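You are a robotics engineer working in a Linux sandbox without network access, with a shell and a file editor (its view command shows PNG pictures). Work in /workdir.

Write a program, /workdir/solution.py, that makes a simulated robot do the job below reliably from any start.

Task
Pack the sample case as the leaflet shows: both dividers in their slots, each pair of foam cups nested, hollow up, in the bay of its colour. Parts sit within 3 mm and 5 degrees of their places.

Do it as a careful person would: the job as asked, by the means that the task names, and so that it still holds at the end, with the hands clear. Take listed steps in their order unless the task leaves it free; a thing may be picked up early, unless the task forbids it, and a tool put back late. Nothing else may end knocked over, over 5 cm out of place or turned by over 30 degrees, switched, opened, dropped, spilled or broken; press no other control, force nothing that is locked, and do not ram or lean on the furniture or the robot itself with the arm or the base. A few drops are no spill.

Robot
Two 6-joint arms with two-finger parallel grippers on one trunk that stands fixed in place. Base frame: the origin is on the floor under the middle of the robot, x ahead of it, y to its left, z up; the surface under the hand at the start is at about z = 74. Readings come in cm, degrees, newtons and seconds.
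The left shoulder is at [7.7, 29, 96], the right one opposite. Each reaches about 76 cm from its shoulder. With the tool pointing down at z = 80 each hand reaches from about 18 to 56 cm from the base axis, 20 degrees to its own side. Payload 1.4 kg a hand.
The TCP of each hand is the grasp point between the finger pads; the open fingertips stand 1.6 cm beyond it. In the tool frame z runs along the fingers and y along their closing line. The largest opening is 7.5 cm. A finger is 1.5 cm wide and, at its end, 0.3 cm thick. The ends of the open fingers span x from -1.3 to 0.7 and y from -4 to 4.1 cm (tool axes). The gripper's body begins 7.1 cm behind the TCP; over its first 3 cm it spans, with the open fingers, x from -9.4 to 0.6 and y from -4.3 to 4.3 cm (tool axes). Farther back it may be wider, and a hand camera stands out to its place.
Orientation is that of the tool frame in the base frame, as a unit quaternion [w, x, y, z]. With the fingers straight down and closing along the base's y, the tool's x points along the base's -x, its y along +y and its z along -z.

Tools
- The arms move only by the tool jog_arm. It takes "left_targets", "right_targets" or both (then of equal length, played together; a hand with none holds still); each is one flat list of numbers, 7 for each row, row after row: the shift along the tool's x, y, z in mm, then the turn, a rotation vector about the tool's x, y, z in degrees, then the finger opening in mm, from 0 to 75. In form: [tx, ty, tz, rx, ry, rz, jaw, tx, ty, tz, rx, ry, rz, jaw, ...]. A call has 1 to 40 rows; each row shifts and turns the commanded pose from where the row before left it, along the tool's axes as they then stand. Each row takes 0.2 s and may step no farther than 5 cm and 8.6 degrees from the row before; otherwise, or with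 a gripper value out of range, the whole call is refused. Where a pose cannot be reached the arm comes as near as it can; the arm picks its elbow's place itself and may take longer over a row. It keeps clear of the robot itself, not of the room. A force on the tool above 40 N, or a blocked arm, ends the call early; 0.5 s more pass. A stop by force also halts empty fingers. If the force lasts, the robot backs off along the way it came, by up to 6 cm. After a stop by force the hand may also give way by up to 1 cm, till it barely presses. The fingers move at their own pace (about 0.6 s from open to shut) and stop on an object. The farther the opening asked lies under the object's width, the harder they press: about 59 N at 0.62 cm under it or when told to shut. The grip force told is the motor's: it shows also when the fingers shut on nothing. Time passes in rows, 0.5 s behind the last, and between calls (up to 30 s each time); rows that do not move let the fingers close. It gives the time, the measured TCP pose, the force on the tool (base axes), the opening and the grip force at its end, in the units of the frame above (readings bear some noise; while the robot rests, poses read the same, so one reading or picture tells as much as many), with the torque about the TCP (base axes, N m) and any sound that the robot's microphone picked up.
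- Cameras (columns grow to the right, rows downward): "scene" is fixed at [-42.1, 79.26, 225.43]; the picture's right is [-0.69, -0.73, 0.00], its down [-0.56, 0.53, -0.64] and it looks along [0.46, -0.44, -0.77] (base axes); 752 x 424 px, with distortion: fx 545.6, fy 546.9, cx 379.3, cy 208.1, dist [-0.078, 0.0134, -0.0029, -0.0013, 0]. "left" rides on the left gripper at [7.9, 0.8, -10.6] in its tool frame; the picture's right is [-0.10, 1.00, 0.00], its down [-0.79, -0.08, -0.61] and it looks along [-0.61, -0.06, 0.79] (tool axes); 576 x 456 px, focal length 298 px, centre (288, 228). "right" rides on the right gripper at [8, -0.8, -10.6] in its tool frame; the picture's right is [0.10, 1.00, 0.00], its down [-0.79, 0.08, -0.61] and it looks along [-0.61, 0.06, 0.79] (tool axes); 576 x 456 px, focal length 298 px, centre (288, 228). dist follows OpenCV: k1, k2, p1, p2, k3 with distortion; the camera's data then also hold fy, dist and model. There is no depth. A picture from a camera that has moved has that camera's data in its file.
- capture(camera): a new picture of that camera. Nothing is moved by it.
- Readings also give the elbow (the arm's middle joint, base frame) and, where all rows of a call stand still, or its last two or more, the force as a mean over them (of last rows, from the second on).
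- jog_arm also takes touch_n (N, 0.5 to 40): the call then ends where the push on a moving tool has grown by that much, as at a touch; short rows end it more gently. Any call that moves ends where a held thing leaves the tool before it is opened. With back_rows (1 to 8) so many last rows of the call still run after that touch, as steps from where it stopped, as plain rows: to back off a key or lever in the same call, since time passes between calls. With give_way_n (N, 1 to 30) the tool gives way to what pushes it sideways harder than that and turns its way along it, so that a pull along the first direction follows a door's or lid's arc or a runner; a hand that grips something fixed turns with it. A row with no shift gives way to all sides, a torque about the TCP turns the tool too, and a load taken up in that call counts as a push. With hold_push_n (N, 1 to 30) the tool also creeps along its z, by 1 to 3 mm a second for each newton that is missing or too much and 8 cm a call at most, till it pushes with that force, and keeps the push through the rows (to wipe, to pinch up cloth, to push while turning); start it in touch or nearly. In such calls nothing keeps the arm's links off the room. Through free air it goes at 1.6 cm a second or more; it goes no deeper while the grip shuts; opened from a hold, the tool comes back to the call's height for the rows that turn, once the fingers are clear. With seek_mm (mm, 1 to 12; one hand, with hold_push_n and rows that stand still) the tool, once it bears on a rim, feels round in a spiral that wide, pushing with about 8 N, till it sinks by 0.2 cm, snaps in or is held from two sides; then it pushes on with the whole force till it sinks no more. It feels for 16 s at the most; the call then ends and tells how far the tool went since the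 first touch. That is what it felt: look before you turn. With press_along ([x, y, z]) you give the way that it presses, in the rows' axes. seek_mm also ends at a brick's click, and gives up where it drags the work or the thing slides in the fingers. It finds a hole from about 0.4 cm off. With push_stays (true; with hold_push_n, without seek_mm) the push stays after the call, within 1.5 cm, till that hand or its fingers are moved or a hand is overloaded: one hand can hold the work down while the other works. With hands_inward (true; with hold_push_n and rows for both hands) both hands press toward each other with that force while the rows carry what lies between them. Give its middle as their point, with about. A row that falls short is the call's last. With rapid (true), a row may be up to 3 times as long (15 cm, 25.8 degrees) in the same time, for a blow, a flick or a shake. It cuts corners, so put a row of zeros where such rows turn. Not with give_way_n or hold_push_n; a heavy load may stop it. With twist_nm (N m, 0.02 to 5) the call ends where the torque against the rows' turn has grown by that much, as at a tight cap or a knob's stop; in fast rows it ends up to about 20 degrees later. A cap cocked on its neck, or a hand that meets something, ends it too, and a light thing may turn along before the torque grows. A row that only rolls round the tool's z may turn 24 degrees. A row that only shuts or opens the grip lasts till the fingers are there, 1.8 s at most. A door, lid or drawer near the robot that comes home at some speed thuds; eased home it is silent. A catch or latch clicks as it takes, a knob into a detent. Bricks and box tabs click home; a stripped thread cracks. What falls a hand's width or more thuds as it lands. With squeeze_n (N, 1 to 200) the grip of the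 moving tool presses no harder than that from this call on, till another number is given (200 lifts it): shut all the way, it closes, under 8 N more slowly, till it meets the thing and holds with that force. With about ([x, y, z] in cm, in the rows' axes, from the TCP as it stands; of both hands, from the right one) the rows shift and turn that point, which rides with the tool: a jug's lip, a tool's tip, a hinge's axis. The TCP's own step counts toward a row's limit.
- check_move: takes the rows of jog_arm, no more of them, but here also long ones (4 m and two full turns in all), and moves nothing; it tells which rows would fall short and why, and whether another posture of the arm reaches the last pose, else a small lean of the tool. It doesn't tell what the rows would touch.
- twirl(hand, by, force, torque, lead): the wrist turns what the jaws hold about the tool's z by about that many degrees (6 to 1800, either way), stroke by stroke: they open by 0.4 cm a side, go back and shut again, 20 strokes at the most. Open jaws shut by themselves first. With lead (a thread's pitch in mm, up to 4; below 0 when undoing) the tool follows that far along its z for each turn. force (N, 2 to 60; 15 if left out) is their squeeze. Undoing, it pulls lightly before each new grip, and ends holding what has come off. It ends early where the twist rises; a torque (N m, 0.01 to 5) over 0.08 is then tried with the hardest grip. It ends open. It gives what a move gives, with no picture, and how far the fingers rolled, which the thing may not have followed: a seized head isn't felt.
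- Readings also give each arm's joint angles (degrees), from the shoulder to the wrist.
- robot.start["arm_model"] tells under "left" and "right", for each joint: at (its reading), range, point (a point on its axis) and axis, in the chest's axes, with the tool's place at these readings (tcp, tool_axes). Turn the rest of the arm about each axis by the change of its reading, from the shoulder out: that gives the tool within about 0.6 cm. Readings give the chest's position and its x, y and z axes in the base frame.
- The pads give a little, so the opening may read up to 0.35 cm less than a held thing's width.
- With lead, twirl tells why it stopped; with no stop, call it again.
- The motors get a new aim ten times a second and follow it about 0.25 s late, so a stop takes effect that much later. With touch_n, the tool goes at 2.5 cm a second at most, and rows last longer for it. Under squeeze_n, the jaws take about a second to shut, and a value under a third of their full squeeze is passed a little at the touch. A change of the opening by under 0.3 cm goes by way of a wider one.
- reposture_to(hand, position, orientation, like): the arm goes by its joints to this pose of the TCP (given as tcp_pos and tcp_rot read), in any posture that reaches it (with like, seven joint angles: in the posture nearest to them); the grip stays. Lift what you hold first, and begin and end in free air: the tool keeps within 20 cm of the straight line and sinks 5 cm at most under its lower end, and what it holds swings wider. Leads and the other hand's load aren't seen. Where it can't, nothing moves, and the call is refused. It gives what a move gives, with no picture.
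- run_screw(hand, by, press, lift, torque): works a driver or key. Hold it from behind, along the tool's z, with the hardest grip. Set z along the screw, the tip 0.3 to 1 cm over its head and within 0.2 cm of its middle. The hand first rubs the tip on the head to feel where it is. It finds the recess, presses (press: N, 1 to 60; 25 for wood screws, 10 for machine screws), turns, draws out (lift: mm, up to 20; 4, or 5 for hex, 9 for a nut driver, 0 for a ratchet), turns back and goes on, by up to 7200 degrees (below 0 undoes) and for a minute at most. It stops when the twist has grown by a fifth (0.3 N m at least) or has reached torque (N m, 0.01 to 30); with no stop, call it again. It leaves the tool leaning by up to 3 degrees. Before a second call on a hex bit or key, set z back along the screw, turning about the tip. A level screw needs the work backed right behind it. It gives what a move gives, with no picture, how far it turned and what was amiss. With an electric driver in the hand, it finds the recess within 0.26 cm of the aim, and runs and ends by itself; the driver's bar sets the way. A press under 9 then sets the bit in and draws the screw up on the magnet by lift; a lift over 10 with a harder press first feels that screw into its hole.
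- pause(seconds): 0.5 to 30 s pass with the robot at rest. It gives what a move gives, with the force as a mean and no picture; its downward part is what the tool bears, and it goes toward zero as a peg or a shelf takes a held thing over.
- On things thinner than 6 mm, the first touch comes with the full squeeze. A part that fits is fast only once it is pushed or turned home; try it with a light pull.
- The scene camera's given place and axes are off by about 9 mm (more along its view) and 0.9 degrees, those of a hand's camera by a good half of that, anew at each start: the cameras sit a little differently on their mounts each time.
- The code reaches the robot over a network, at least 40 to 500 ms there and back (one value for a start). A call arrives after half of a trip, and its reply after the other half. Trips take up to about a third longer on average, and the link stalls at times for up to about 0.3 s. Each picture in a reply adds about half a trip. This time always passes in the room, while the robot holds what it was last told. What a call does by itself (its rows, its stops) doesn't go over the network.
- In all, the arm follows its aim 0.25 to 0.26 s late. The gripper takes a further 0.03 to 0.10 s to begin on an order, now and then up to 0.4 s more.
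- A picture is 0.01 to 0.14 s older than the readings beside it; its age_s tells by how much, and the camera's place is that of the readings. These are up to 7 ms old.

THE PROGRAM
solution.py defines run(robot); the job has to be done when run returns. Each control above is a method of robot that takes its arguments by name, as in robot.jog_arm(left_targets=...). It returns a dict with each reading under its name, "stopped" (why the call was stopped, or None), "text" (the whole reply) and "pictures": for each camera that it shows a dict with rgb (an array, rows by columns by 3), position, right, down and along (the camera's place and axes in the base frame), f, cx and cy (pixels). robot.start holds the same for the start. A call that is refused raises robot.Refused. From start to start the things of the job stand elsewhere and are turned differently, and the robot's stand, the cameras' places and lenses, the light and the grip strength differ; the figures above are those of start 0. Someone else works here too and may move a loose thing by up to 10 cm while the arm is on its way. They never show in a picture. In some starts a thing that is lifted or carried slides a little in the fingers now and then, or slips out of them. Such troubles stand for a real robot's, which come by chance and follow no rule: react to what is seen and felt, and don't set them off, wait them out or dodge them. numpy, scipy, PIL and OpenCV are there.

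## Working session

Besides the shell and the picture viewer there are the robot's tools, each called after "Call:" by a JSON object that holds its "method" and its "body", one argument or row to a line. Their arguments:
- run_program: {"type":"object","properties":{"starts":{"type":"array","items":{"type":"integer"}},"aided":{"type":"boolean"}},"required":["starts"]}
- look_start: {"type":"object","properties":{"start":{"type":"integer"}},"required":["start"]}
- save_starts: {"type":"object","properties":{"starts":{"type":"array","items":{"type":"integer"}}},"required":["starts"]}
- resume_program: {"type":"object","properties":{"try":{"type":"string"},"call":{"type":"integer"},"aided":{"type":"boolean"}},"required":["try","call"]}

Start 0 reads:
time: 0.0
left_tcp_pos: [31.24, 11.74, 97.24]
left_tcp_rot: [0.0, 0.002, 1.0, -0.002]
left_contact_force: [-0.9, 1.0, -0.7]
left_moment: [0.01, 0.0, 0.01]
left_gripper_width: 7.52
left_grasp_force: 0.0
left_joint angles: [31.6, 16.7, 0.0, 87.1, 76.1, 89.8, 31.4]
left_elbow: [14.2, 24.96, 121.47]
right_tcp_pos: [24.67, -47.71, 97.2]
right_tcp_rot: [-0.001, 0.003, 1.0, -0.004]
right_contact_force: [0.8, -0.7, -0.4]
right_moment: [-0.02, 0.04, -0.02]
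right_gripper_width: 7.49
right_grasp_force: 0.2
right_joint angles: [-37.4, 3.9, 0.0, 102.4, 73.5, 90.4, -37.0]
right_elbow: [8.85, -32.29, 122.29]
chest position: [-0.01, -0.0, 96.01]
chest axes: [[1.0, 0.0004, 0.0], [-0.0004, 1.0, 0.0], [0.0, 0.0, 1.0]]
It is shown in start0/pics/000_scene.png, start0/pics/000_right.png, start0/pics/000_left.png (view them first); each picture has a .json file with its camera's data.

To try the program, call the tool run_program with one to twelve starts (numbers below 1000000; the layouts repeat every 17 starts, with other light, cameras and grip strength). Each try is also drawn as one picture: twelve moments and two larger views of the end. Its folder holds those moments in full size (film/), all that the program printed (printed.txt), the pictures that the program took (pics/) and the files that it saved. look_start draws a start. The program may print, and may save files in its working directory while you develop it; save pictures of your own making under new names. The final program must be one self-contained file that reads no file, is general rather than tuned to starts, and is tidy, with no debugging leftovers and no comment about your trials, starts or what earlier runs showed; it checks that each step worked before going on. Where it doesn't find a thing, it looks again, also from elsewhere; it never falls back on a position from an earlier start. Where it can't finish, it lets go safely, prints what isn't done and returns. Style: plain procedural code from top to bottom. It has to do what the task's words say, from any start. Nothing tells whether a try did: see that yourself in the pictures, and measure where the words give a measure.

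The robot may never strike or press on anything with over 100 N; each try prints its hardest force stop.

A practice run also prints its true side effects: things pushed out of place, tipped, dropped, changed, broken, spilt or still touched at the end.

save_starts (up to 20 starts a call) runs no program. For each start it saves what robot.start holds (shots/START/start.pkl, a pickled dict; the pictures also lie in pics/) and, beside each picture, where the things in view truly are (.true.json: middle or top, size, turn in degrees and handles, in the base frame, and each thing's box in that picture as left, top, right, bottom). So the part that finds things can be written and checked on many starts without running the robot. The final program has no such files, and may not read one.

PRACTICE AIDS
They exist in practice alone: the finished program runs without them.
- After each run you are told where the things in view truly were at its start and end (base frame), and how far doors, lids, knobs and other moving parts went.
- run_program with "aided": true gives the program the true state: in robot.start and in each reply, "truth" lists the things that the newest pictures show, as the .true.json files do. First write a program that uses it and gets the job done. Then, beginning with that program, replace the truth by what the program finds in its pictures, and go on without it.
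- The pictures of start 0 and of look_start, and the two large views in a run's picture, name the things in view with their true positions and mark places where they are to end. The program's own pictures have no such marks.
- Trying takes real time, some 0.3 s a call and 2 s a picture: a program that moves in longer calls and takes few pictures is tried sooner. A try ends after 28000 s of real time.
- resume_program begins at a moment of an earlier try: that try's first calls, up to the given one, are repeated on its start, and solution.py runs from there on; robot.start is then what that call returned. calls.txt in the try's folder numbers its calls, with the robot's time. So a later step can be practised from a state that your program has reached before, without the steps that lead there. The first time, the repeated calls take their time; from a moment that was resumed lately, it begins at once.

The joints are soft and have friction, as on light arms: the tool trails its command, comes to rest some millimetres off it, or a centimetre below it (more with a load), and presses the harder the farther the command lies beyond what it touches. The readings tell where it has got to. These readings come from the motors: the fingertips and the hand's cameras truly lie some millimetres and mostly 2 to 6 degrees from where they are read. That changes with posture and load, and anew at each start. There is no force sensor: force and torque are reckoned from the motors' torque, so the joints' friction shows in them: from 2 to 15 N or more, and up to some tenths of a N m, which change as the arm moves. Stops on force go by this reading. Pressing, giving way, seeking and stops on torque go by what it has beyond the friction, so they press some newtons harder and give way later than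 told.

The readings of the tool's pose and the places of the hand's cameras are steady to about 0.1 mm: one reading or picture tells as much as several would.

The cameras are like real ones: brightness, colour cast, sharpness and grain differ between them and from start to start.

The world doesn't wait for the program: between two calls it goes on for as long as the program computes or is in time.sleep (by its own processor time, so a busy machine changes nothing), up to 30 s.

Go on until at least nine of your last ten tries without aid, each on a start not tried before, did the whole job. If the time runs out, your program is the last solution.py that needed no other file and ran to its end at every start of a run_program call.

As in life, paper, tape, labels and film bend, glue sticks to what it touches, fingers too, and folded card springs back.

```bash
cd /workdir && ls -laR . | head -50 && cat start0/pics/*.json; nproc; free -g; python3 -c "import cv2, scipy, numpy; print(cv2.__version__, scipy.__version__, numpy.__version__)"
```

```text
.:
total 16
drwxr-xr-x  4 agent agent 4096 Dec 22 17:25 .
drwxr-xr-x 22 root  root  4096 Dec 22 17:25 ..
drwxr-xr-x  2 agent agent 4096 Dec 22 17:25 pics
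drwxr-xr-x  3 agent agent 4096 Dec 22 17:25 start0

./pics:
total 8
drwxr-xr-x 2 agent agent 4096 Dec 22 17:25 .
drwxr-xr-x 4 agent agent 4096 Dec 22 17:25 ..

./start0:
total 12
drwxr-xr-x 3 agent agent 4096 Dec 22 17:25 .
drwxr-xr-x 4 agent agent 4096 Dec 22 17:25 ..
drwxr-xr-x 2 agent agent 4096 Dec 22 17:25 pics

./start0/pics:
total 1076
drwxr-xr-x 2 agent agent   4096 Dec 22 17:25 .
drwxr-xr-x 3 agent agent   4096 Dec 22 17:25 ..
-rw-r--r-- 1 agent agent    195 Jan  1  1970 000_left.json
-rw-r--r-- 1 agent agent 337639 Jan  1  1970 000_left.png
-rw-r--r-- 1 agent agent    195 Jan  1  1970 000_right.json
-rw-r--r-- 1 agent agent 333737 Jan  1  1970 000_right.png
-rw-r--r-- 1 agent agent    275 Jan  1  1970 000_scene.json
-rw-r--r-- 1 agent agent 403974 Jan  1  1970 000_scene.png
{"position": [23.32, 12.54, 107.91], "right": [0.101, 0.9948, -0.0047], "down": [0.7875, -0.077, 0.6115], "along": [0.608, -0.0655, -0.7912], "f": 297.8, "cx": 288.0, "cy": 228.0, "age_s": 0.046}{"position": [16.53, -48.33, 107.74], "right": [-0.092, 0.9957, -0.0088], "down": [0.7892, 0.0783, 0.6093], "along": [0.6073, 0.049, -0.793], "f": 297.8, "cx": 288.0, "cy": 228.0, "age_s": 0.043}{"position": [-42.1, 79.26, 225.43], "right": [-0.6877, -0.7259, 0.0], "down": [-0.5582, 0.5288, -0.6393], "along": [0.4641, -0.4397, -0.7689], "f": 545.6, "cx": 379.3, "cy": 208.1, "fy": 546.9, "dist": [-0.078, 0.0134, -0.0029, -0.0013, 0], "model": "radial", "age_s": 0.05}2
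               total        used        free      shared  buff/cache   available
Mem:               3           0           3           0           0           3
Swap:              0           0           0
4.12.0 1.16.1 2.3.5
```

View /workdir/start0/pics/000_scene.png

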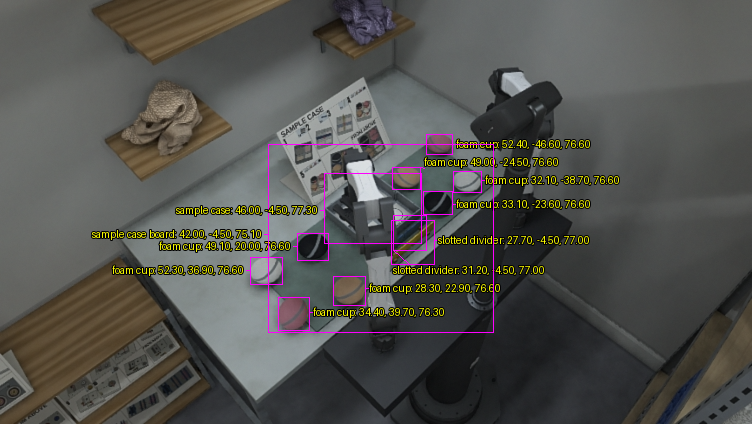

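View /workdir/start0/pics/000_right.png

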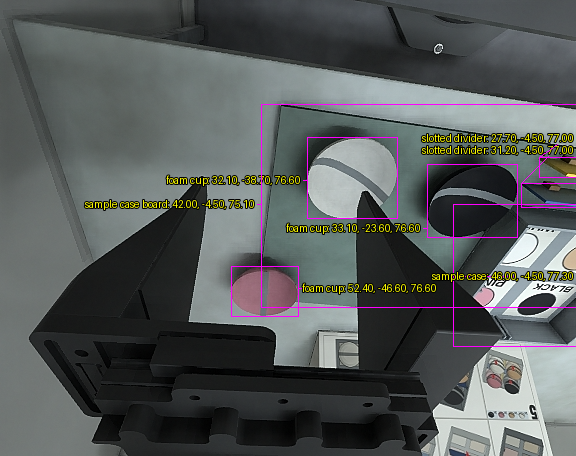

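View /workdir/start0/pics/000_left.png

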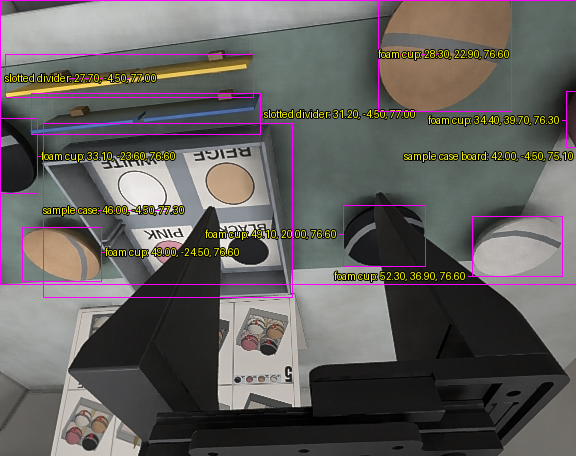

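Call:
{"method": "save_starts", "body": {
  "starts": [0,1,2,3,4,5,6,7,8,9,10,11,12,13,14,15,16]
}}

```text
shots/0: start.pkl, pics/000_scene.true.json, pics/000_right.true.json, pics/000_left.true.json
shots/1: start.pkl, pics/000_scene.true.json, pics/000_right.true.json, pics/000_left.true.json
shots/2: start.pkl, pics/000_scene.true.json, pics/000_right.true.json, pics/000_left.true.json
shots/3: start.pkl, pics/000_scene.true.json, pics/000_right.true.json, pics/000_left.true.json
shots/4: start.pkl, pics/000_scene.true.json, pics/000_right.true.json, pics/000_left.true.json
shots/5: start.pkl, pics/000_scene.true.json, pics/000_right.true.json, pics/000_left.true.json
shots/6: start.pkl, pics/000_scene.true.json, pics/000_right.true.json, pics/000_left.true.json
shots/7: start.pkl, pics/000_scene.true.json, pics/000_right.true.json, pics/000_left.true.json
shots/8: start.pkl, pics/000_scene.true.json, pics/000_right.true.json, pics/000_left.true.json
shots/9: start.pkl, pics/000_scene.true.json, pics/000_right.true.json, pics/000_left.true.json
shots/10: start.pkl, pics/000_scene.true.json, pics/000_right.true.json, pics/000_left.true.json
shots/11: start.pkl, pics/000_scene.true.json, pics/000_right.true.json, pics/000_left.true.json
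shots/12: start.pkl, pics/000_scene.true.json, pics/000_right.true.json, pics/000_left.true.json
shots/13: start.pkl, pics/000_scene.true.json, pics/000_right.true.json, pics/000_left.true.json
shots/14: start.pkl, pics/000_scene.true.json, pics/000_right.true.json, pics/000_left.true.json
shots/15: start.pkl, pics/000_scene.true.json, pics/000_right.true.json, pics/000_left.true.json
shots/16: start.pkl, pics/000_scene.true.json, pics/000_right.true.json, pics/000_left.true.json
```

Call:
{"method": "look_start", "body": {
  "start": 1
}}

```text
time: 0.0
left_tcp_pos: [26.44, 6.68, 97.27]
left_tcp_rot: [-0.001, 0.003, 1.0, -0.004]
left_contact_force: [-2.0, 0.7, 0.7]
left_moment: [-0.02, -0.01, 0.01]
left_gripper_width: 7.49
left_grasp_force: 0.2
left_joint angles: [43.0, 14.8, 0.0, 89.5, 75.5, 89.6, 42.7]
left_elbow: [12.24, 24.12, 121.4]
right_tcp_pos: [28.24, -17.79, 102.18]
right_tcp_rot: [0.0, -0.003, 1.0, 0.003]
right_contact_force: [-0.9, -0.5, -0.1]
right_moment: [0.01, -0.02, 0.03]
right_gripper_width: 7.53
right_grasp_force: 0.0
right_joint angles: [24.5, 5.0, 0.0, 89.8, 85.0, 89.7, 24.2]
right_elbow: [9.64, -28.15, 122.55]
chest position: [0.01, -0.0, 96.0]
chest axes: [[1.0, 0.0, 0.0], [0.0, 1.0, 0.0], [0.0, 0.0, 1.0]]
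pictures: runs/002_start1/pics/000_scene.png, runs/002_start1/pics/000_right.png, runs/002_start1/pics/000_left.png
```

```bash
cd /workdir && ls -R shots/0 runs | head -40; cat shots/0/pics/000_scene.true.json; echo; python3 -c "
import pickle
d=pickle.load(open('shots/0/start.pkl','rb'))
for k,v in d.items():
    if k=='pictures':
        for c,p in v.items():
            print(c,{a:(b if a!='rgb' else b.shape) for a,b in p.items()})
    else: print(k,repr(v))
"
```

```text
runs:
002_start1

runs/002_start1:
pics

runs/002_start1/pics:
000_left.json
000_left.png
000_right.json
000_right.png
000_scene.json
000_scene.png

shots/0:
pics
start.pkl

shots/0/pics:
000_left.json
000_left.png
000_left.true.json
000_right.json
000_right.png
000_right.true.json
000_scene.json
000_scene.png
000_scene.true.json
{"time_s": 0.0, "things": [{"name": "slotted divider", "centre": [31.2, -4.5, 77.0], "size": [22.5, 0.3, 4.4], "yaw": -90.0, "tilt": 0, "foot_top_z": [74.8, 79.2], "box": [393, 215, 426, 250]}, {"name": "slotted divider", "centre": [27.7, -4.5, 77.0], "size": [22.5, 0.3, 4.4], "yaw": -90.0, "tilt": 0, "foot_top_z": [74.8, 79.2], "box": [391, 220, 434, 264]}, {"name": "foam cup", "centre": [49.1, 20.0, 76.6], "size": [10.0, 10.0, 3.6], "yaw": 113.0, "tilt": 0, "foot_top_z": [74.8, 78.4], "box": [297, 233, 328, 260]}, {"name": "foam cup", "centre": [33.1, -23.6, 76.6], "size": [10.0, 10.0, 3.6], "yaw": 96.0, "tilt": 0, "foot_top_z": [74.8, 78.4], "box": [423, 191, 452, 214]}, {"name": "foam cup", "centre": [52.4, -46.6, 76.6], "size": [10.0, 10.0, 3.6], "yaw": -177.0, "tilt": 0, "foot_top_z": [74.8, 78.4], "box": [426, 134, 452, 154]}, {"name": "foam cup", "centre": [34.4, 39.7, 76.3], "size": [10.0, 10.0, 3.6], "yaw": 89.0, "tilt": 24, "foot_top_z": [72.5, 80.0], "box": [278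, 297, 309, 330]}, {"name": "foam cup", "centre": [49.0, -24.5, 76.6], "size": [10.0, 10.0, 3.6], "yaw": 4.0, "tilt": 0, "foot_top_z": [74.8, 78.4], "box": [392, 167, 420, 189]}, {"name": "foam cup", "centre": [28.3, 22.9, 76.6], "size": [10.0, 10.0, 3.6], "yaw": -103.0, "tilt": 0, "foot_top_z": [74.8, 78.4], "box": [333, 276, 365, 305]}, {"name": "foam cup", "centre": [52.3, 36.9, 76.6], "size": [10.0, 10.0, 3.6], "yaw": -85.0, "tilt": 0, "foot_top_z": [74.8, 78.4], "box": [250, 257, 282, 284]}, {"name": "foam cup", "centre": [32.1, -38.7, 76.6], "size": [10.0, 10.0, 3.6], "yaw": -110.0, "tilt": 0, "foot_top_z": [74.8, 78.4], "box": [453, 171, 481, 192]}, {"name": "sample case board", "centre": [42.0, -4.5, 75.1], "size": [86.0, 32.0, 2.2], "yaw": -90.0, "tilt": 0, "foot_top_z": [74.0, 76.2], "box": [268, 144, 493, 332]}, {"name": "sample case", "centre": [46.0, -4.5, 77.3], "size": [23.6, 23.6, 5.0], "yaw": -90.0, "tilt": 0, "foot_top_z": [74.8, 79.8], "box": [324, 173, 421, 243]}]}
stopped None
text 'time: 0.0\nleft_tcp_pos: [31.24, 11.74, 97.24]\nleft_tcp_rot: [0.0, 0.002, 1.0, -0.002]\nleft_contact_force: [-0.9, 1.0, -0.7]\nleft_moment: [0.01, 0.0, 0.01]\nleft_gripper_width: 7.52\nleft_grasp_force: 0.0\nleft_joint angles: [31.6, 16.7, 0.0, 87.1, 76.1, 89.8, 31.4]\nleft_elbow: [14.2, 24.96, 121.47]\nright_tcp_pos: [24.67, -47.71, 97.2]\nright_tcp_rot: [-0.001, 0.003, 1.0, -0.004]\nright_contact_force: [0.8, -0.7, -0.4]\nright_moment: [-0.02, 0.04, -0.02]\nright_gripper_width: 7.49\nright_grasp_force: 0.2\nright_joint angles: [-37.4, 3.9, 0.0, 102.4, 73.5, 90.4, -37.0]\nright_elbow: [8.85, -32.29, 122.29]\nchest position: [-0.01, -0.0, 96.01]\nchest axes: [[1.0, 0.0004, 0.0], [-0.0004, 1.0, 0.0], [0.0, 0.0, 1.0]]'
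time 0.0
left_tcp_pos [31.24, 11.74, 97.24]
left_tcp_rot [0.0, 0.002, 1.0, -0.002]
left_contact_force [-0.9, 1.0, -0.7]
left_moment [0.01, 0.0, 0.01]
left_gripper_width 7.52
left_grasp_force 0.0
left_joint angles [31.6, 16.7, 0.0, 87.1, 76.1, 89.8, 31.4]
left_elbow [14.2, 24.96, 121.47]
right_tcp_pos [24.67, -47.71, 97.2]
right_tcp_rot [-0.001, 0.003, 1.0, -0.004]
right_contact_force [0.8, -0.7, -0.4]
right_moment [-0.02, 0.04, -0.02]
right_gripper_width 7.49
right_grasp_force 0.2
right_joint angles [-37.4, 3.9, 0.0, 102.4, 73.5, 90.4, -37.0]
right_elbow [8.85, -32.29, 122.29]
chest position [-0.01, -0.0, 96.01]
chest axes [[1.0, 0.0004, 0.0], [-0.0004, 1.0, 0.0], [0.0, 0.0, 1.0]]
scene {'position': array([-42.1 ,  79.26, 225.43]), 'right': array([-0.6877, -0.7259,  0.    ]), 'down': array([-0.5582,  0.5288, -0.6393]), 'along': array([ 0.4641, -0.4397, -0.7689]), 'f': 545.6, 'cx': 379.3, 'cy': 208.1, 'fy': 546.9, 'dist': array([-0.078 ,  0.0134, -0.0029, -0.0013,  0.    ]), 'model': 'radial', 'age_s': 0.05, 'rgb': (424, 752, 3)}
right {'position': array([ 16.53, -48.33, 107.74]), 'right': array([-0.092 ,  0.9957, -0.0088]), 'down': array([0.7892, 0.0783, 0.6093]), 'along': array([ 0.6073,  0.049 , -0.793 ]), 'f': 297.8, 'cx': 288.0, 'cy': 228.0, 'age_s': 0.043, 'rgb': (456, 576, 3)}
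left {'position': array([ 23.32,  12.54, 107.91]), 'right': array([ 0.101 ,  0.9948, -0.0047]), 'down': array([ 0.7875, -0.077 ,  0.6115]), 'along': array([ 0.608 , -0.0655, -0.7912]), 'f': 297.8, 'cx': 288.0, 'cy': 228.0, 'age_s': 0.046, 'rgb': (456, 576, 3)}
arm_model {'left': {'at': [31.57, 16.67, 0.0, 87.09, 76.13, 89.79, 31.38], 'range': [[-148.0, 173.0], [-88.0, 118.0], [0.0, 0.0], [2.0, 175.0], [-88.0, 88.0], [2.0, 178.0], [-118.0, 118.0]], 'point': [[6.0, 30.0, -4.09], [7.7, 28.95, 0.0], [7.7, 28.95, 0.0], [14.15, 24.99, 25.29], [35.65, 11.78, 25.29], [39.03, 9.71, 17.9], [35.66, 11.76, 14.36]], 'axis': [[0.0, 0.0, -1.0], [0.5235, 0.852, 0.0], [0.0, 0.0, 0.0], [0.5235, 0.852, 0.0], [0.5235, 0.852, 0.0], [0.852, -0.5235, 0.0021], [0.0002, 0.0042, 1.0]], 'slides': [False, False, False, False, False, False, False], 'tcp': [31.26, 11.72, 1.26], 'tool_axes': [[-1.0, 0.0033, 0.0002], [0.0033, 1.0, -0.0042], [-0.0002, -0.0042, -1.0]]}, 'right': {'at': [-37.36, 3.89, 0.0, 102.41, 73.46, 90.44, -37.03], 'range': [[-148.0, 173.0], [-88.0, 118.0], [0.0, 0.0], [2.0, 175.0], [-88.0, 88.0], [2.0, 178.0], [-118.0, 118.0]], 'point': [[6.0, -30.0, -4.09], [7.59, -31.21, 0.0], [7.59, -31.21, 0.0], [9.01, -32.3, 26.34], [29.04, -47.59, 25.22], [32.21, -50.01, 17.84], [29.06, -47.64, 14.29]], 'axis': [[0.0, 0.0, 1.0], [0.6068, 0.7949, 0.0], [0.0, 0.0, 0.0], [0.6068, 0.7949, 0.0], [0.6068, 0.7949, 0.0], [-0.7949, 0.6068, -0.0041], [-0.0014, -0.0086, -1.0]], 'slides': [False, False, False, False, False, False, False], 'tcp': [24.64, -47.73, 1.2], 'tool_axes': [[-1.0, 0.0057, 0.0013], [0.0057, 0.9999, -0.0086], [-0.0014, -0.0086, -1.0]]}}
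```

View /workdir/runs/002_start1/pics/000_scene.png

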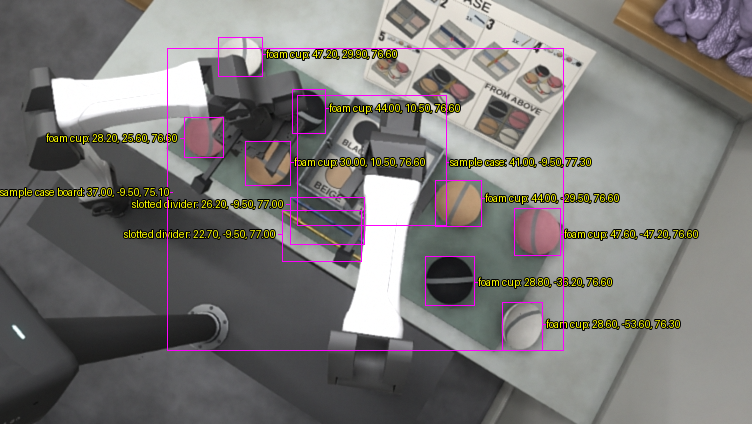

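View /workdir/runs/002_start1/pics/000_left.png

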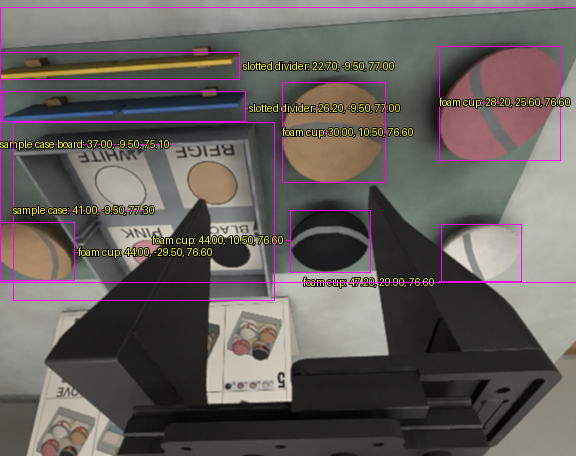

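```bash
cd /workdir && mkdir -p tmp && python3 -c "
import pickle, numpy as np, cv2, json
ims=[]
for s in range(17):
    d=pickle.load(open(f'shots/{s}/start.pkl','rb'))
    p=d['pictures']['scene']
    print(s,p['position'],p['along'],p['f'],p['rgb'].shape,p.get('model'),p.get('dist'), d['left_tcp_pos'],d['right_tcp_pos'], d['pictures']['left']['rgb'].shape,d['pictures']['left']['f'])
    im=p['rgb'][...,::-1].copy()
    cv2.putText(im,str(s),(10,30),0,1,(0,255,255),2)
    ims.append(cv2.resize(im,(752,424)))
ims.append(np.zeros_like(ims[0]))
for k in range(3):
    g=np.vstack([np.hstack(ims[k*6+2*i:k*6+2*i+2]) for i in range(3)])
    cv2.imwrite(f'tmp/scenes{k}.png',g)
for s in range(17):
    t=json.load(open(f'shots/{s}/pics/000_scene.true.json'))['things']
    print(s)
    for x in t: print('   ',x['name'],x['centre'],x['size'],x['yaw'],x['tilt'],x['foot_top_z'])
"
```

```text
0 [-42.1   79.26 225.43] [ 0.4641 -0.4397 -0.7689] 545.6 (424, 752, 3) radial [-0.078   0.0134 -0.0029 -0.0013  0.    ] [31.24, 11.74, 97.24] [24.67, -47.71, 97.2] (456, 576, 3) 297.8
1 [ 15.76 -25.96 186.83] [ 0.1692  0.1012 -0.9804] 516.4 (424, 752, 3) radial [-0.078   0.0134 -0.0029 -0.0013  0.    ] [26.44, 6.68, 97.27] [28.24, -17.79, 102.18] (456, 576, 3) 297.8
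2 [  1.36   2.42 219.17] [ 0.2815  0.0609 -0.9576] 545.6 (424, 752, 3) radial [-0.078   0.0134 -0.0029 -0.0013  0.    ] [32.78, 22.06, 97.24] [26.71, -6.32, 100.73] (456, 576, 3) 297.8
3 [-30.38  86.92 233.26] [ 0.3839 -0.4295 -0.8174] 545.6 (424, 752, 3) radial [-0.078   0.0134 -0.0029 -0.0013  0.    ] [30.74, 24.71, 97.22] [28.79, -41.7, 99.98] (456, 576, 3) 297.8
4 [ 13.77  86.71 139.85] [ 0.2806 -0.7416 -0.6094] 466.5 (424, 752, 3) radial [-0.078   0.0134 -0.0029 -0.0013  0.    ] [30.21, 13.96, 97.28] [31.48, -11.15, 97.3] (456, 576, 3) 297.8
5 [ 11.3   78.88 143.83] [ 0.1455 -0.6984 -0.7008] 456.7 (424, 752, 3) radial [-0.078   0.0134 -0.0029 -0.0013  0.    ] [28.09, 18.13, 100.71] [26.34, -7.42, 99.37] (456, 576, 3) 297.8
6 [ -0.36 103.38 171.33] [ 0.2105 -0.6897 -0.6928] 545.6 (424, 752, 3) radial [-0.078   0.0134 -0.0029 -0.0013  0.    ] [29.73, 15.55, 97.25] [31.72, -10.87, 97.24] (456, 576, 3) 297.8
7 [-26.18  56.9  195.75] [ 0.4729 -0.3492 -0.809 ] 545.6 (424, 752, 3) radial [-0.078   0.0134 -0.0029 -0.0013  0.    ] [29.32, 15.88, 100.42] [27.98, -43.44, 100.09] (456, 576, 3) 297.8
8 [-34.81  74.49 225.7 ] [ 0.3965 -0.4358 -0.808 ] 545.6 (424, 752, 3) radial [-0.078   0.0134 -0.0029 -0.0013  0.    ] [32.13, 9.03, 97.26] [32.69, -22.2, 101.29] (456, 576, 3) 297.8
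9 [-36.5   62.81 181.7 ] [ 0.5284 -0.4251 -0.7349] 545.6 (424, 752, 3) radial [-0.078   0.0134 -0.0029 -0.0013  0.    ] [25.81, 46.31, 97.07] [30.51, -13.89, 99.45] (456, 576, 3) 297.8
10 [-81.57 134.59 214.75] [ 0.5082 -0.6505 -0.5644] 545.6 (424, 752, 3) radial [-0.078   0.0134 -0.0029 -0.0013  0.    ] [27.15, 3.62, 97.26] [31.15, -24.26, 97.24] (456, 576, 3) 297.8
11 [ -2.73  31.91 172.46] [ 0.4624 -0.3672 -0.8071] 545.6 (424, 752, 3) radial [-0.078   0.0134 -0.0029 -0.0013  0.    ] [29.0, 41.5, 97.01] [27.97, -18.26, 102.38] (456, 576, 3) 297.8
12 [-50.45  89.16 208.23] [ 0.4959 -0.4846 -0.7206] 545.6 (424, 752, 3) radial [-0.078   0.0134 -0.0029 -0.0013  0.    ] [29.84, 15.16, 100.83] [30.36, -14.24, 101.7] (456, 576, 3) 297.8
13 [ -1.73 184.79 219.17] [ 0.1847 -0.7896 -0.5852] 545.6 (424, 752, 3) radial [-0.078   0.0134 -0.0029 -0.0013  0.    ] [24.14, 48.15, 97.09] [30.97, -12.54, 97.27] (456, 576, 3) 297.8
14 [  1.   -21.79 184.38] [ 0.3075  0.1968 -0.931 ] 545.6 (424, 752, 3) radial [-0.078   0.0134 -0.0029 -0.0013  0.    ] [28.57, 17.5, 99.41] [27.84, -43.62, 97.08] (456, 576, 3) 297.8
15 [ 16.34  32.99 187.4 ] [ 0.1911 -0.2338 -0.9533] 395.3 (424, 752, 3) radial [-0.078   0.0134 -0.0029 -0.0013  0.    ] [31.6, 23.68, 99.47] [32.12, -9.08, 97.29] (456, 576, 3) 297.8
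16 [  4.5   73.14 141.03] [ 0.3217 -0.678  -0.6609] 496.9 (424, 752, 3) radial [-0.078   0.0134 -0.0029 -0.0013  0.    ] [29.57, 15.5, 102.38] [26.25, -45.83, 97.14] (456, 576, 3) 297.8
0
    slotted divider [31.2, -4.5, 77.0] [22.5, 0.3, 4.4] -90.0 0 [74.8, 79.2]
    slotted divider [27.7, -4.5, 77.0] [22.5, 0.3, 4.4] -90.0 0 [74.8, 79.2]
    foam cup [49.1, 20.0, 76.6] [10.0, 10.0, 3.6] 113.0 0 [74.8, 78.4]
    foam cup [33.1, -23.6, 76.6] [10.0, 10.0, 3.6] 96.0 0 [74.8, 78.4]
    foam cup [52.4, -46.6, 76.6] [10.0, 10.0, 3.6] -177.0 0 [74.8, 78.4]
    foam cup [34.4, 39.7, 76.3] [10.0, 10.0, 3.6] 89.0 24 [72.5, 80.0]
    foam cup [49.0, -24.5, 76.6] [10.0, 10.0, 3.6] 4.0 0 [74.8, 78.4]
    foam cup [28.3, 22.9, 76.6] [10.0, 10.0, 3.6] -103.0 0 [74.8, 78.4]
    foam cup [52.3, 36.9, 76.6] [10.0, 10.0, 3.6] -85.0 0 [74.8, 78.4]
    foam cup [32.1, -38.7, 76.6] [10.0, 10.0, 3.6] -110.0 0 [74.8, 78.4]
    sample case board [42.0, -4.5, 75.1] [86.0, 32.0, 2.2] -90.0 0 [74.0, 76.2]
    sample case [46.0, -4.5, 77.3] [23.6, 23.6, 5.0] -90.0 0 [74.8, 79.8]
1
    slotted divider [26.2, -9.5, 77.0] [22.5, 0.3, 4.4] -90.0 0 [74.8, 79.2]
    slotted divider [22.7, -9.5, 77.0] [22.5, 0.3, 4.4] -90.0 0 [74.8, 79.2]
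    foam cup [44.0, 10.5, 76.6] [10.0, 10.0, 3.6] -90.0 0 [74.8, 78.4]
    foam cup [28.8, -36.2, 76.6] [10.0, 10.0, 3.6] -57.0 0 [74.8, 78.4]
    foam cup [47.6, -47.2, 76.6] [10.0, 10.0, 3.6] -154.0 0 [74.8, 78.4]
    foam cup [28.2, 25.6, 76.6] [10.0, 10.0, 3.6] -144.0 0 [74.8, 78.4]
    foam cup [44.0, -29.5, 76.6] [10.0, 10.0, 3.6] 4.0 0 [74.8, 78.4]
    foam cup [30.0, 10.5, 76.6] [10.0, 10.0, 3.6] 84.0 0 [74.8, 78.4]
    foam cup [47.2, 29.9, 76.6] [10.0, 10.0, 3.6] -157.0 0 [74.8, 78.4]
    foam cup [28.6, -53.6, 76.3] [10.0, 10.0, 3.6] 158.0 26 [71.8, 80.8]
    sample case board [37.0, -9.5, 75.1] [86.0, 32.0, 2.2] -90.0 0 [74.0, 76.2]
    sample case [41.0, -9.5, 77.3] [23.6, 23.6, 5.0] -90.0 0 [74.8, 79.8]
2
    slotted divider [26.2, 10.5, 77.0] [22.5, 0.3, 4.4] -90.0 0 [74.8, 79.2]
    slotted divider [22.7, 10.5, 77.0] [22.5, 0.3, 4.4] -90.0 0 [74.8, 79.2]
    foam cup [44.0, 30.5, 76.6] [10.0, 10.0, 3.6] -90.0 0 [74.8, 78.4]
    foam cup [30.0, -9.5, 76.6] [10.0, 10.0, 3.6] -10.0 0 [74.8, 78.4]
    foam cup [48.8, -28.0, 76.6] [10.0, 10.0, 3.6] 171.0 0 [74.8, 78.4]
    foam cup [26.3, 47.9, 76.6] [10.0, 10.0, 3.6] 20.0 0 [74.8, 78.4]
    foam cup [50.1, -14.9, 76.6] [10.0, 10.0, 3.6] -172.0 0 [74.8, 78.4]
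    foam cup [28.3, 32.9, 76.6] [10.0, 10.0, 3.6] 156.0 0 [74.8, 78.4]
    foam cup [47.4, 46.6, 76.6] [10.0, 10.0, 3.6] -155.0 0 [74.8, 78.4]
    foam cup [28.7, -31.9, 76.6] [10.0, 10.0, 3.6] -169.0 0 [74.8, 78.4]
    sample case [41.0, 10.5, 77.3] [23.6, 23.6, 5.0] -90.0 0 [74.8, 79.8]
    sample case board [37.0, 10.5, 75.1] [86.0, 32.0, 2.2] -90.0 0 [74.0, 76.2]
    sample case leaflet [70.1, 3.4, 87.3] [42.0, 19.3, 26.5] -83.0 0 [74.0, 100.5]
3
    slotted divider [36.2, 10.5, 77.0] [22.5, 0.3, 4.4] -90.0 0 [74.8, 79.2]
    slotted divider [32.7, 10.5, 77.0] [22.5, 0.3, 4.4] -90.0 0 [74.8, 79.2]
    foam cup [54.0, 30.5, 76.6] [10.0, 10.0, 3.6] -90.0 0 [74.8, 78.4]
    foam cup [40.0, -9.5, 76.6] [10.0, 10.0, 3.6] -10.0 0 [74.8, 78.4]
    foam cup [56.7, -31.5, 76.6] [10.0, 10.0, 3.6] 46.0 0 [74.8, 78.4]
    foam cup [35.0, 50.1, 76.6] [10.0, 10.0, 3.6] -153.0 0 [74.8, 78.4]
    foam cup [54.0, -9.5, 76.6] [10.0, 10.0, 3.6] 4.0 0 [74.8, 78.4]
    foam cup [40.0, 30.5, 76.6] [10.0, 10.0, 3.6] 84.0 0 [74.8, 78.4]
    foam cup [50.8, 52.6, 76.6] [10.0, 10.0, 3.6] -84.0 0 [74.8, 78.4]
    foam cup [40.4, -27.6, 76.6] [10.0, 10.0, 3.6] 89.0 0 [74.8, 78.4]
    sample case board [47.0, 10.5, 75.1] [86.0, 32.0, 2.2] -90.0 0 [74.0, 76.2]
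    sample case [51.0, 10.5, 77.3] [23.6, 23.6, 5.0] -90.0 0 [74.8, 79.8]
4
    slotted divider [31.2, 5.5, 77.0] [22.5, 0.3, 4.4] -90.0 0 [74.8, 79.2]
    slotted divider [27.7, 5.5, 77.0] [22.5, 0.3, 4.4] -90.0 0 [74.8, 79.2]
    foam cup [49.0, 25.5, 76.6] [10.0, 10.0, 3.6] -90.0 0 [74.8, 78.4]
    foam cup [35.0, -14.5, 76.6] [10.0, 10.0, 3.6] -10.0 0 [74.8, 78.4]
    foam cup [52.7, -29.7, 76.6] [10.0, 10.0, 3.6] -120.0 0 [74.8, 78.4]
    foam cup [28.1, 41.4, 76.6] [10.0, 10.0, 3.6] -78.0 0 [74.8, 78.4]
    foam cup [49.0, -14.5, 76.6] [10.0, 10.0, 3.6] 4.0 0 [74.8, 78.4]
    foam cup [31.8, 28.8, 76.6] [10.0, 10.0, 3.6] -2.0 0 [74.8, 78.4]
    foam cup [51.6, 38.3, 76.6] [10.0, 10.0, 3.6] -160.0 0 [74.8, 78.4]
    foam cup [35.0, -28.0, 76.6] [10.0, 10.0, 3.6] 131.0 0 [74.8, 78.4]
    sample case board [42.0, 5.5, 75.1] [86.0, 32.0, 2.2] -90.0 0 [74.0, 76.2]
    sample case [46.0, 5.5, 77.3] [23.6, 23.6, 5.0] -90.0 0 [74.8, 79.8]
    sample case leaflet [70.4, 11.5, 87.3] [42.0, 19.3, 26.5] -88.0 0 [74.0, 100.5]
5
    slotted divider [21.2, 5.5, 77.0] [22.5, 0.3, 4.4] -90.0 0 [74.8, 79.2]
    slotted divider [17.7, 5.5, 77.0] [22.5, 0.3, 4.4] -90.0 0 [74.8, 79.2]
    foam cup [39.0, 25.5, 76.6] [10.0, 10.0, 3.6] -90.0 0 [74.8, 78.4]
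    foam cup [25.0, -14.5, 76.6] [10.0, 10.0, 3.6] -10.0 0 [74.8, 78.4]
    foam cup [42.1, -30.1, 76.6] [10.0, 10.0, 3.6] 178.0 0 [74.8, 78.4]
    foam cup [22.8, 41.8, 76.6] [10.0, 10.0, 3.6] -14.0 0 [74.8, 78.4]
    foam cup [39.7, -17.6, 76.6] [10.0, 10.0, 3.6] 103.0 0 [74.8, 78.4]
    foam cup [25.0, 25.5, 76.6] [10.0, 10.0, 3.6] 84.0 0 [74.8, 78.4]
    foam cup [46.4, 38.9, 76.6] [10.0, 10.0, 3.6] 113.0 0 [74.8, 78.4]
    foam cup [20.3, -34.2, 76.6] [10.0, 10.0, 3.6] -37.0 0 [74.8, 78.4]
    sample case [36.0, 5.5, 77.3] [23.6, 23.6, 5.0] -90.0 0 [74.8, 79.8]
    sample case board [32.0, 5.5, 75.1] [86.0, 32.0, 2.2] -90.0 0 [74.0, 76.2]
    sample case leaflet [61.7, -4.0, 87.3] [42.0, 19.3, 26.5] -95.0 0 [74.0, 100.5]
6
    slotted divider [26.2, 0.5, 77.0] [22.5, 0.3, 4.4] -90.0 0 [74.8, 79.2]
    slotted divider [22.7, 0.5, 77.0] [22.5, 0.3, 4.4] -90.0 0 [74.8, 79.2]
    foam cup [44.8, 26.7, 76.6] [10.0, 10.0, 3.6] -59.0 0 [74.8, 78.4]
    foam cup [30.0, -19.5, 76.6] [10.0, 10.0, 3.6] -10.0 0 [74.8, 78.4]
    foam cup [48.9, -33.3, 76.6] [10.0, 10.0, 3.6] 117.0 0 [74.8, 78.4]
    foam cup [24.0, 35.0, 76.6] [10.0, 10.0, 3.6] 127.0 0 [74.8, 78.4]
    foam cup [44.0, -19.5, 76.6] [10.0, 10.0, 3.6] 4.0 0 [74.8, 78.4]
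    foam cup [30.0, 20.5, 76.6] [10.0, 10.0, 3.6] 84.0 0 [74.8, 78.4]
    foam cup [41.0, 44.4, 76.4] [10.0, 10.0, 3.6] 88.0 28 [72.4, 80.5]
    foam cup [30.2, -37.5, 76.6] [10.0, 10.0, 3.6] 73.0 0 [74.8, 78.4]
    sample case [41.0, 0.5, 77.3] [23.6, 23.6, 5.0] -90.0 0 [74.8, 79.8]
    sample case board [37.0, 0.5, 75.1] [86.0, 32.0, 2.2] -90.0 0 [74.0, 76.2]
    sample case leaflet [69.6, -7.6, 87.3] [42.0, 19.3, 26.5] -94.0 0 [74.0, 100.5]
7
    slotted divider [26.2, 5.5, 77.0] [22.5, 0.3, 4.4] -90.0 0 [74.8, 79.2]
    slotted divider [22.7, 5.5, 77.0] [22.5, 0.3, 4.4] -90.0 0 [74.8, 79.2]
    foam cup [45.2, 29.0, 76.6] [10.0, 10.0, 3.6] -37.0 0 [74.8, 78.4]
    foam cup [30.0, -14.5, 76.6] [10.0, 10.0, 3.6] -10.0 0 [74.8, 78.4]
    foam cup [48.4, -34.8, 76.6] [10.0, 10.0, 3.6] 95.0 0 [74.8, 78.4]
    foam cup [28.7, 40.7, 76.6] [10.0, 10.0, 3.6] 141.0 0 [74.8, 78.4]
    foam cup [47.2, -15.4, 76.6] [10.0, 10.0, 3.6] -1.0 0 [74.8, 78.4]
    foam cup [30.0, 25.5, 76.6] [10.0, 10.0, 3.6] 84.0 0 [74.8, 78.4]
    foam cup [48.7, 43.2, 76.6] [10.0, 10.0, 3.6] 9.0 0 [74.8, 78.4]
    foam cup [22.4, -27.5, 76.6] [10.0, 10.0, 3.6] -173.0 0 [74.8, 78.4]
    sample case [41.0, 5.5, 77.3] [23.6, 23.6, 5.0] -90.0 0 [74.8, 79.8]
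    sample case board [37.0, 5.5, 75.1] [86.0, 32.0, 2.2] -90.0 0 [74.0, 76.2]
8
    slotted divider [31.2, -9.5, 77.0] [22.5, 0.3, 4.4] -90.0 0 [74.8, 79.2]
    slotted divider [27.7, -9.5, 77.0] [22.5, 0.3, 4.4] -90.0 0 [74.8, 79.2]
    foam cup [51.2, 10.2, 76.6] [10.0, 10.0, 3.6] -90.0 0 [74.8, 78.4]
    foam cup [35.0, -29.5, 76.6] [10.0, 10.0, 3.6] -10.0 0 [74.8, 78.4]
    foam cup [55.0, -48.3, 76.6] [10.0, 10.0, 3.6] -134.0 0 [74.8, 78.4]
    foam cup [32.5, 26.0, 76.6] [10.0, 10.0, 3.6] 129.0 0 [74.8, 78.4]
    foam cup [49.0, -29.5, 76.6] [10.0, 10.0, 3.6] 4.0 0 [74.8, 78.4]
    foam cup [35.0, 10.5, 76.6] [10.0, 10.0, 3.6] 84.0 0 [74.8, 78.4]
    foam cup [54.1, 23.8, 76.6] [10.0, 10.0, 3.6] 121.0 0 [74.8, 78.4]
    foam cup [28.7, -46.6, 76.6] [10.0, 10.0, 3.6] 26.0 0 [74.8, 78.4]
    sample case board [42.0, -9.5, 75.1] [86.0, 32.0, 2.2] -90.0 0 [74.0, 76.2]
    sample case [46.0, -9.5, 77.3] [23.6, 23.6, 5.0] -90.0 0 [74.8, 79.8]
9
    slotted divider [31.2, 0.5, 77.0] [22.5, 0.3, 4.4] -90.0 0 [74.8, 79.2]
    slotted divider [27.7, 0.5, 77.0] [22.5, 0.3, 4.4] -90.0 0 [74.8, 79.2]
    foam cup [49.0, 20.5, 76.6] [10.0, 10.0, 3.6] -90.0 0 [74.8, 78.4]
    foam cup [35.0, -19.5, 76.6] [10.0, 10.0, 3.6] -10.0 0 [74.8, 78.4]
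    foam cup [57.1, -34.3, 76.6] [10.0, 10.0, 3.6] 176.0 0 [74.8, 78.4]
    foam cup [30.4, 41.1, 76.6] [10.0, 10.0, 3.6] -157.0 0 [74.8, 78.4]
    foam cup [49.0, -19.5, 76.6] [10.0, 10.0, 3.6] 4.0 0 [74.8, 78.4]
    foam cup [35.0, 20.5, 76.6] [10.0, 10.0, 3.6] 84.0 0 [74.8, 78.4]
    foam cup [55.4, 35.2, 76.6] [10.0, 10.0, 3.6] 131.0 0 [74.8, 78.4]
    foam cup [27.3, -37.5, 76.6] [10.0, 10.0, 3.6] 100.0 0 [74.8, 78.4]
    sample case board [42.0, 0.5, 75.1] [86.0, 32.0, 2.2] -90.0 0 [74.0, 76.2]
    sample case [46.0, 0.5, 77.3] [23.6, 23.6, 5.0] -90.0 0 [74.8, 79.8]
10
    slotted divider [26.2, -9.5, 77.0] [22.5, 0.3, 4.4] -90.0 0 [74.8, 79.2]
    slotted divider [22.7, -9.5, 77.0] [22.5, 0.3, 4.4] -90.0 0 [74.8, 79.2]
    foam cup [44.0, 10.5, 76.6] [10.0, 10.0, 3.6] -90.0 0 [74.8, 78.4]
    foam cup [35.7, -30.6, 76.6] [10.0, 10.0, 3.6] -110.0 0 [74.8, 78.4]
    foam cup [44.6, -49.5, 76.6] [10.0, 10.0, 3.6] 12.0 0 [74.8, 78.4]
    foam cup [26.9, 30.7, 76.6] [10.0, 10.0, 3.6] 43.0 0 [74.8, 78.4]
    foam cup [49.3, -31.3, 76.6] [10.0, 10.0, 3.6] 6.0 0 [74.8, 78.4]
    foam cup [27.5, 11.3, 76.6] [10.0, 10.0, 3.6] -151.0 0 [74.8, 78.4]
    foam cup [46.3, 24.0, 76.6] [10.0, 10.0, 3.6] 47.0 0 [74.8, 78.4]
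    foam cup [29.5, -53.4, 76.4] [10.0, 10.0, 3.6] -103.0 28 [72.0, 80.7]
    sample case [41.0, -9.5, 77.3] [23.6, 23.6, 5.0] -90.0 0 [74.8, 79.8]
    sample case board [37.0, -9.5, 75.1] [86.0, 32.0, 2.2] -90.0 0 [74.0, 76.2]
    sample case leaflet [71.3, -9.1, 87.3] [42.0, 19.3, 26.5] -74.0 0 [74.0, 100.5]
11
    slotted divider [36.2, -9.5, 77.0] [22.5, 0.3, 4.4] -90.0 0 [74.8, 79.2]
    slotted divider [32.7, -9.5, 77.0] [22.5, 0.3, 4.4] -90.0 0 [74.8, 79.2]
    foam cup [54.0, 10.5, 76.6] [10.0, 10.0, 3.6] -90.0 0 [74.8, 78.4]
    foam cup [40.0, -29.5, 76.6] [10.0, 10.0, 3.6] -10.0 0 [74.8, 78.4]
    foam cup [48.8, -51.8, 76.6] [10.0, 10.0, 3.6] 104.0 0 [74.8, 78.4]
    foam cup [45.8, 26.1, 76.6] [10.0, 10.0, 3.6] 166.0 0 [74.8, 78.4]
    foam cup [54.0, -29.5, 76.6] [10.0, 10.0, 3.6] 4.0 0 [74.8, 78.4]
    foam cup [36.5, 9.0, 76.6] [10.0, 10.0, 3.6] 1.0 0 [74.8, 78.4]
    foam cup [62.8, 23.3, 76.6] [10.0, 10.0, 3.6] 162.0 0 [74.8, 78.4]
    foam cup [34.6, -44.0, 76.6] [10.0, 10.0, 3.6] -175.0 0 [74.8, 78.4]
    sample case board [47.0, -9.5, 75.1] [86.0, 32.0, 2.2] -90.0 0 [74.0, 76.2]
    sample case [51.0, -9.5, 77.3] [23.6, 23.6, 5.0] -90.0 0 [74.8, 79.8]
12
    slotted divider [31.2, 0.5, 77.0] [22.5, 0.3, 4.4] -90.0 0 [74.8, 79.2]
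    slotted divider [27.7, 0.5, 77.0] [22.5, 0.3, 4.4] -90.0 0 [74.8, 79.2]
    foam cup [49.0, 20.5, 76.6] [10.0, 10.0, 3.6] -90.0 0 [74.8, 78.4]
    foam cup [35.0, -19.5, 76.6] [10.0, 10.0, 3.6] -10.0 0 [74.8, 78.4]
    foam cup [52.7, -37.5, 76.6] [10.0, 10.0, 3.6] -2.0 0 [74.8, 78.4]
    foam cup [27.1, 39.1, 76.6] [10.0, 10.0, 3.6] 3.0 0 [74.8, 78.4]
    foam cup [49.0, -19.5, 76.6] [10.0, 10.0, 3.6] 4.0 0 [74.8, 78.4]
    foam cup [35.0, 20.5, 76.6] [10.0, 10.0, 3.6] 84.0 0 [74.8, 78.4]
    foam cup [50.3, 38.9, 76.6] [10.0, 10.0, 3.6] 152.0 0 [74.8, 78.4]
    foam cup [33.4, -38.0, 76.6] [10.0, 10.0, 3.6] -143.0 0 [74.8, 78.4]
    sample case board [42.0, 0.5, 75.1] [86.0, 32.0, 2.2] -90.0 0 [74.0, 76.2]
    sample case [46.0, 0.5, 77.3] [23.6, 23.6, 5.0] -90.0 0 [74.8, 79.8]
13
    slotted divider [31.2, 5.5, 77.0] [22.5, 0.3, 4.4] -90.0 0 [74.8, 79.2]
    slotted divider [27.7, 5.5, 77.0] [22.5, 0.3, 4.4] -90.0 0 [74.8, 79.2]
    foam cup [49.0, 25.5, 76.6] [10.0, 10.0, 3.6] -90.0 0 [74.8, 78.4]
    foam cup [35.0, -14.5, 76.6] [10.0, 10.0, 3.6] -10.0 0 [74.8, 78.4]
    foam cup [54.8, -35.6, 76.6] [10.0, 10.0, 3.6] 102.0 0 [74.8, 78.4]
    foam cup [29.4, 38.4, 76.6] [10.0, 10.0, 3.6] 85.0 0 [74.8, 78.4]
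    foam cup [49.0, -14.5, 76.6] [10.0, 10.0, 3.6] 4.0 0 [74.8, 78.4]
    foam cup [35.0, 25.5, 76.6] [10.0, 10.0, 3.6] 84.0 0 [74.8, 78.4]
    foam cup [54.1, 44.7, 76.6] [10.0, 10.0, 3.6] -24.0 0 [74.8, 78.4]
    foam cup [39.8, -29.1, 76.6] [10.0, 10.0, 3.6] -102.0 0 [74.8, 78.4]
    sample case board [42.0, 5.5, 75.1] [86.0, 32.0, 2.2] -90.0 0 [74.0, 76.2]
    sample case [46.0, 5.5, 77.3] [23.6, 23.6, 5.0] -90.0 0 [74.8, 79.8]
14
    slotted divider [21.2, 5.5, 77.0] [22.5, 0.3, 4.4] -90.0 0 [74.8, 79.2]
    slotted divider [17.7, 5.5, 77.0] [22.5, 0.3, 4.4] -90.0 0 [74.8, 79.2]
    foam cup [41.0, 25.5, 76.6] [10.0, 10.0, 3.6] 150.0 0 [74.8, 78.4]
    foam cup [25.0, -14.5, 76.6] [10.0, 10.0, 3.6] -10.0 0 [74.8, 78.4]
    foam cup [47.4, -33.4, 76.6] [10.0, 10.0, 3.6] -78.0 0 [74.8, 78.4]
    foam cup [21.1, 48.2, 76.6] [10.0, 10.0, 3.6] 12.0 0 [74.8, 78.4]
    foam cup [41.1, -17.1, 76.6] [10.0, 10.0, 3.6] 96.0 0 [74.8, 78.4]
    foam cup [25.0, 25.5, 76.6] [10.0, 10.0, 3.6] 84.0 0 [74.8, 78.4]
    foam cup [42.2, 41.6, 76.6] [10.0, 10.0, 3.6] -37.0 0 [74.8, 78.4]
    foam cup [21.5, -32.5, 76.6] [10.0, 10.0, 3.6] 135.0 0 [74.8, 78.4]
    sample case [36.0, 5.5, 77.3] [23.6, 23.6, 5.0] -90.0 0 [74.8, 79.8]
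    sample case board [32.0, 5.5, 75.1] [86.0, 32.0, 2.2] -90.0 0 [74.0, 76.2]
    sample case leaflet [64.0, -3.2, 87.3] [42.0, 19.3, 26.5] -80.0 0 [74.0, 100.5]
15
    slotted divider [26.2, 5.5, 77.0] [22.5, 0.3, 4.4] -90.0 0 [74.8, 79.2]
    slotted divider [22.7, 5.5, 77.0] [22.5, 0.3, 4.4] -90.0 0 [74.8, 79.2]
    foam cup [49.9, 30.9, 76.6] [10.0, 10.0, 3.6] 81.0 0 [74.8, 78.4]
    foam cup [30.0, -14.5, 76.6] [10.0, 10.0, 3.6] -10.0 0 [74.8, 78.4]
    foam cup [46.0, -34.0, 76.6] [10.0, 10.0, 3.6] -57.0 0 [74.8, 78.4]
    foam cup [22.6, 40.0, 76.6] [10.0, 10.0, 3.6] 163.0 0 [74.8, 78.4]
    foam cup [44.0, -14.5, 76.6] [10.0, 10.0, 3.6] 4.0 0 [74.8, 78.4]
    foam cup [32.7, 24.5, 76.6] [10.0, 10.0, 3.6] -86.0 0 [74.8, 78.4]
    foam cup [48.0, 47.5, 76.6] [10.0, 10.0, 3.6] 138.0 0 [74.8, 78.4]
    foam cup [26.6, -31.8, 76.6] [10.0, 10.0, 3.6] -120.0 0 [74.8, 78.4]
    sample case [41.0, 5.5, 77.3] [23.6, 23.6, 5.0] -90.0 0 [74.8, 79.8]
    sample case board [37.0, 5.5, 75.1] [86.0, 32.0, 2.2] -90.0 0 [74.0, 76.2]
    sample case leaflet [70.1, -4.9, 87.3] [42.0, 19.3, 26.5] -97.0 0 [74.0, 100.5]
16
    slotted divider [31.2, 0.5, 77.0] [22.5, 0.3, 4.4] -90.0 0 [74.8, 79.2]
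    slotted divider [27.7, 0.5, 77.0] [22.5, 0.3, 4.4] -90.0 0 [74.8, 79.2]
    foam cup [47.7, 19.8, 76.6] [10.0, 10.0, 3.6] -169.0 0 [74.8, 78.4]
    foam cup [35.0, -19.5, 76.6] [10.0, 10.0, 3.6] -10.0 0 [74.8, 78.4]
    foam cup [57.5, -35.5, 76.6] [10.0, 10.0, 3.6] 35.0 0 [74.8, 78.4]
    foam cup [35.2, 36.6, 76.6] [10.0, 10.0, 3.6] 34.0 0 [74.8, 78.4]
    foam cup [54.1, -18.5, 76.6] [10.0, 10.0, 3.6] -81.0 0 [74.8, 78.4]
    foam cup [35.0, 20.5, 76.6] [10.0, 10.0, 3.6] 84.0 0 [74.8, 78.4]
    foam cup [54.9, 37.6, 76.6] [10.0, 10.0, 3.6] 16.0 0 [74.8, 78.4]
    foam cup [33.4, -42.3, 76.6] [10.0, 10.0, 3.6] -33.0 0 [74.8, 78.4]
    sample case board [42.0, 0.5, 75.1] [86.0, 32.0, 2.2] -90.0 0 [74.0, 76.2]
    sample case [46.0, 0.5, 77.3] [23.6, 23.6, 5.0] -90.0 0 [74.8, 79.8]
```

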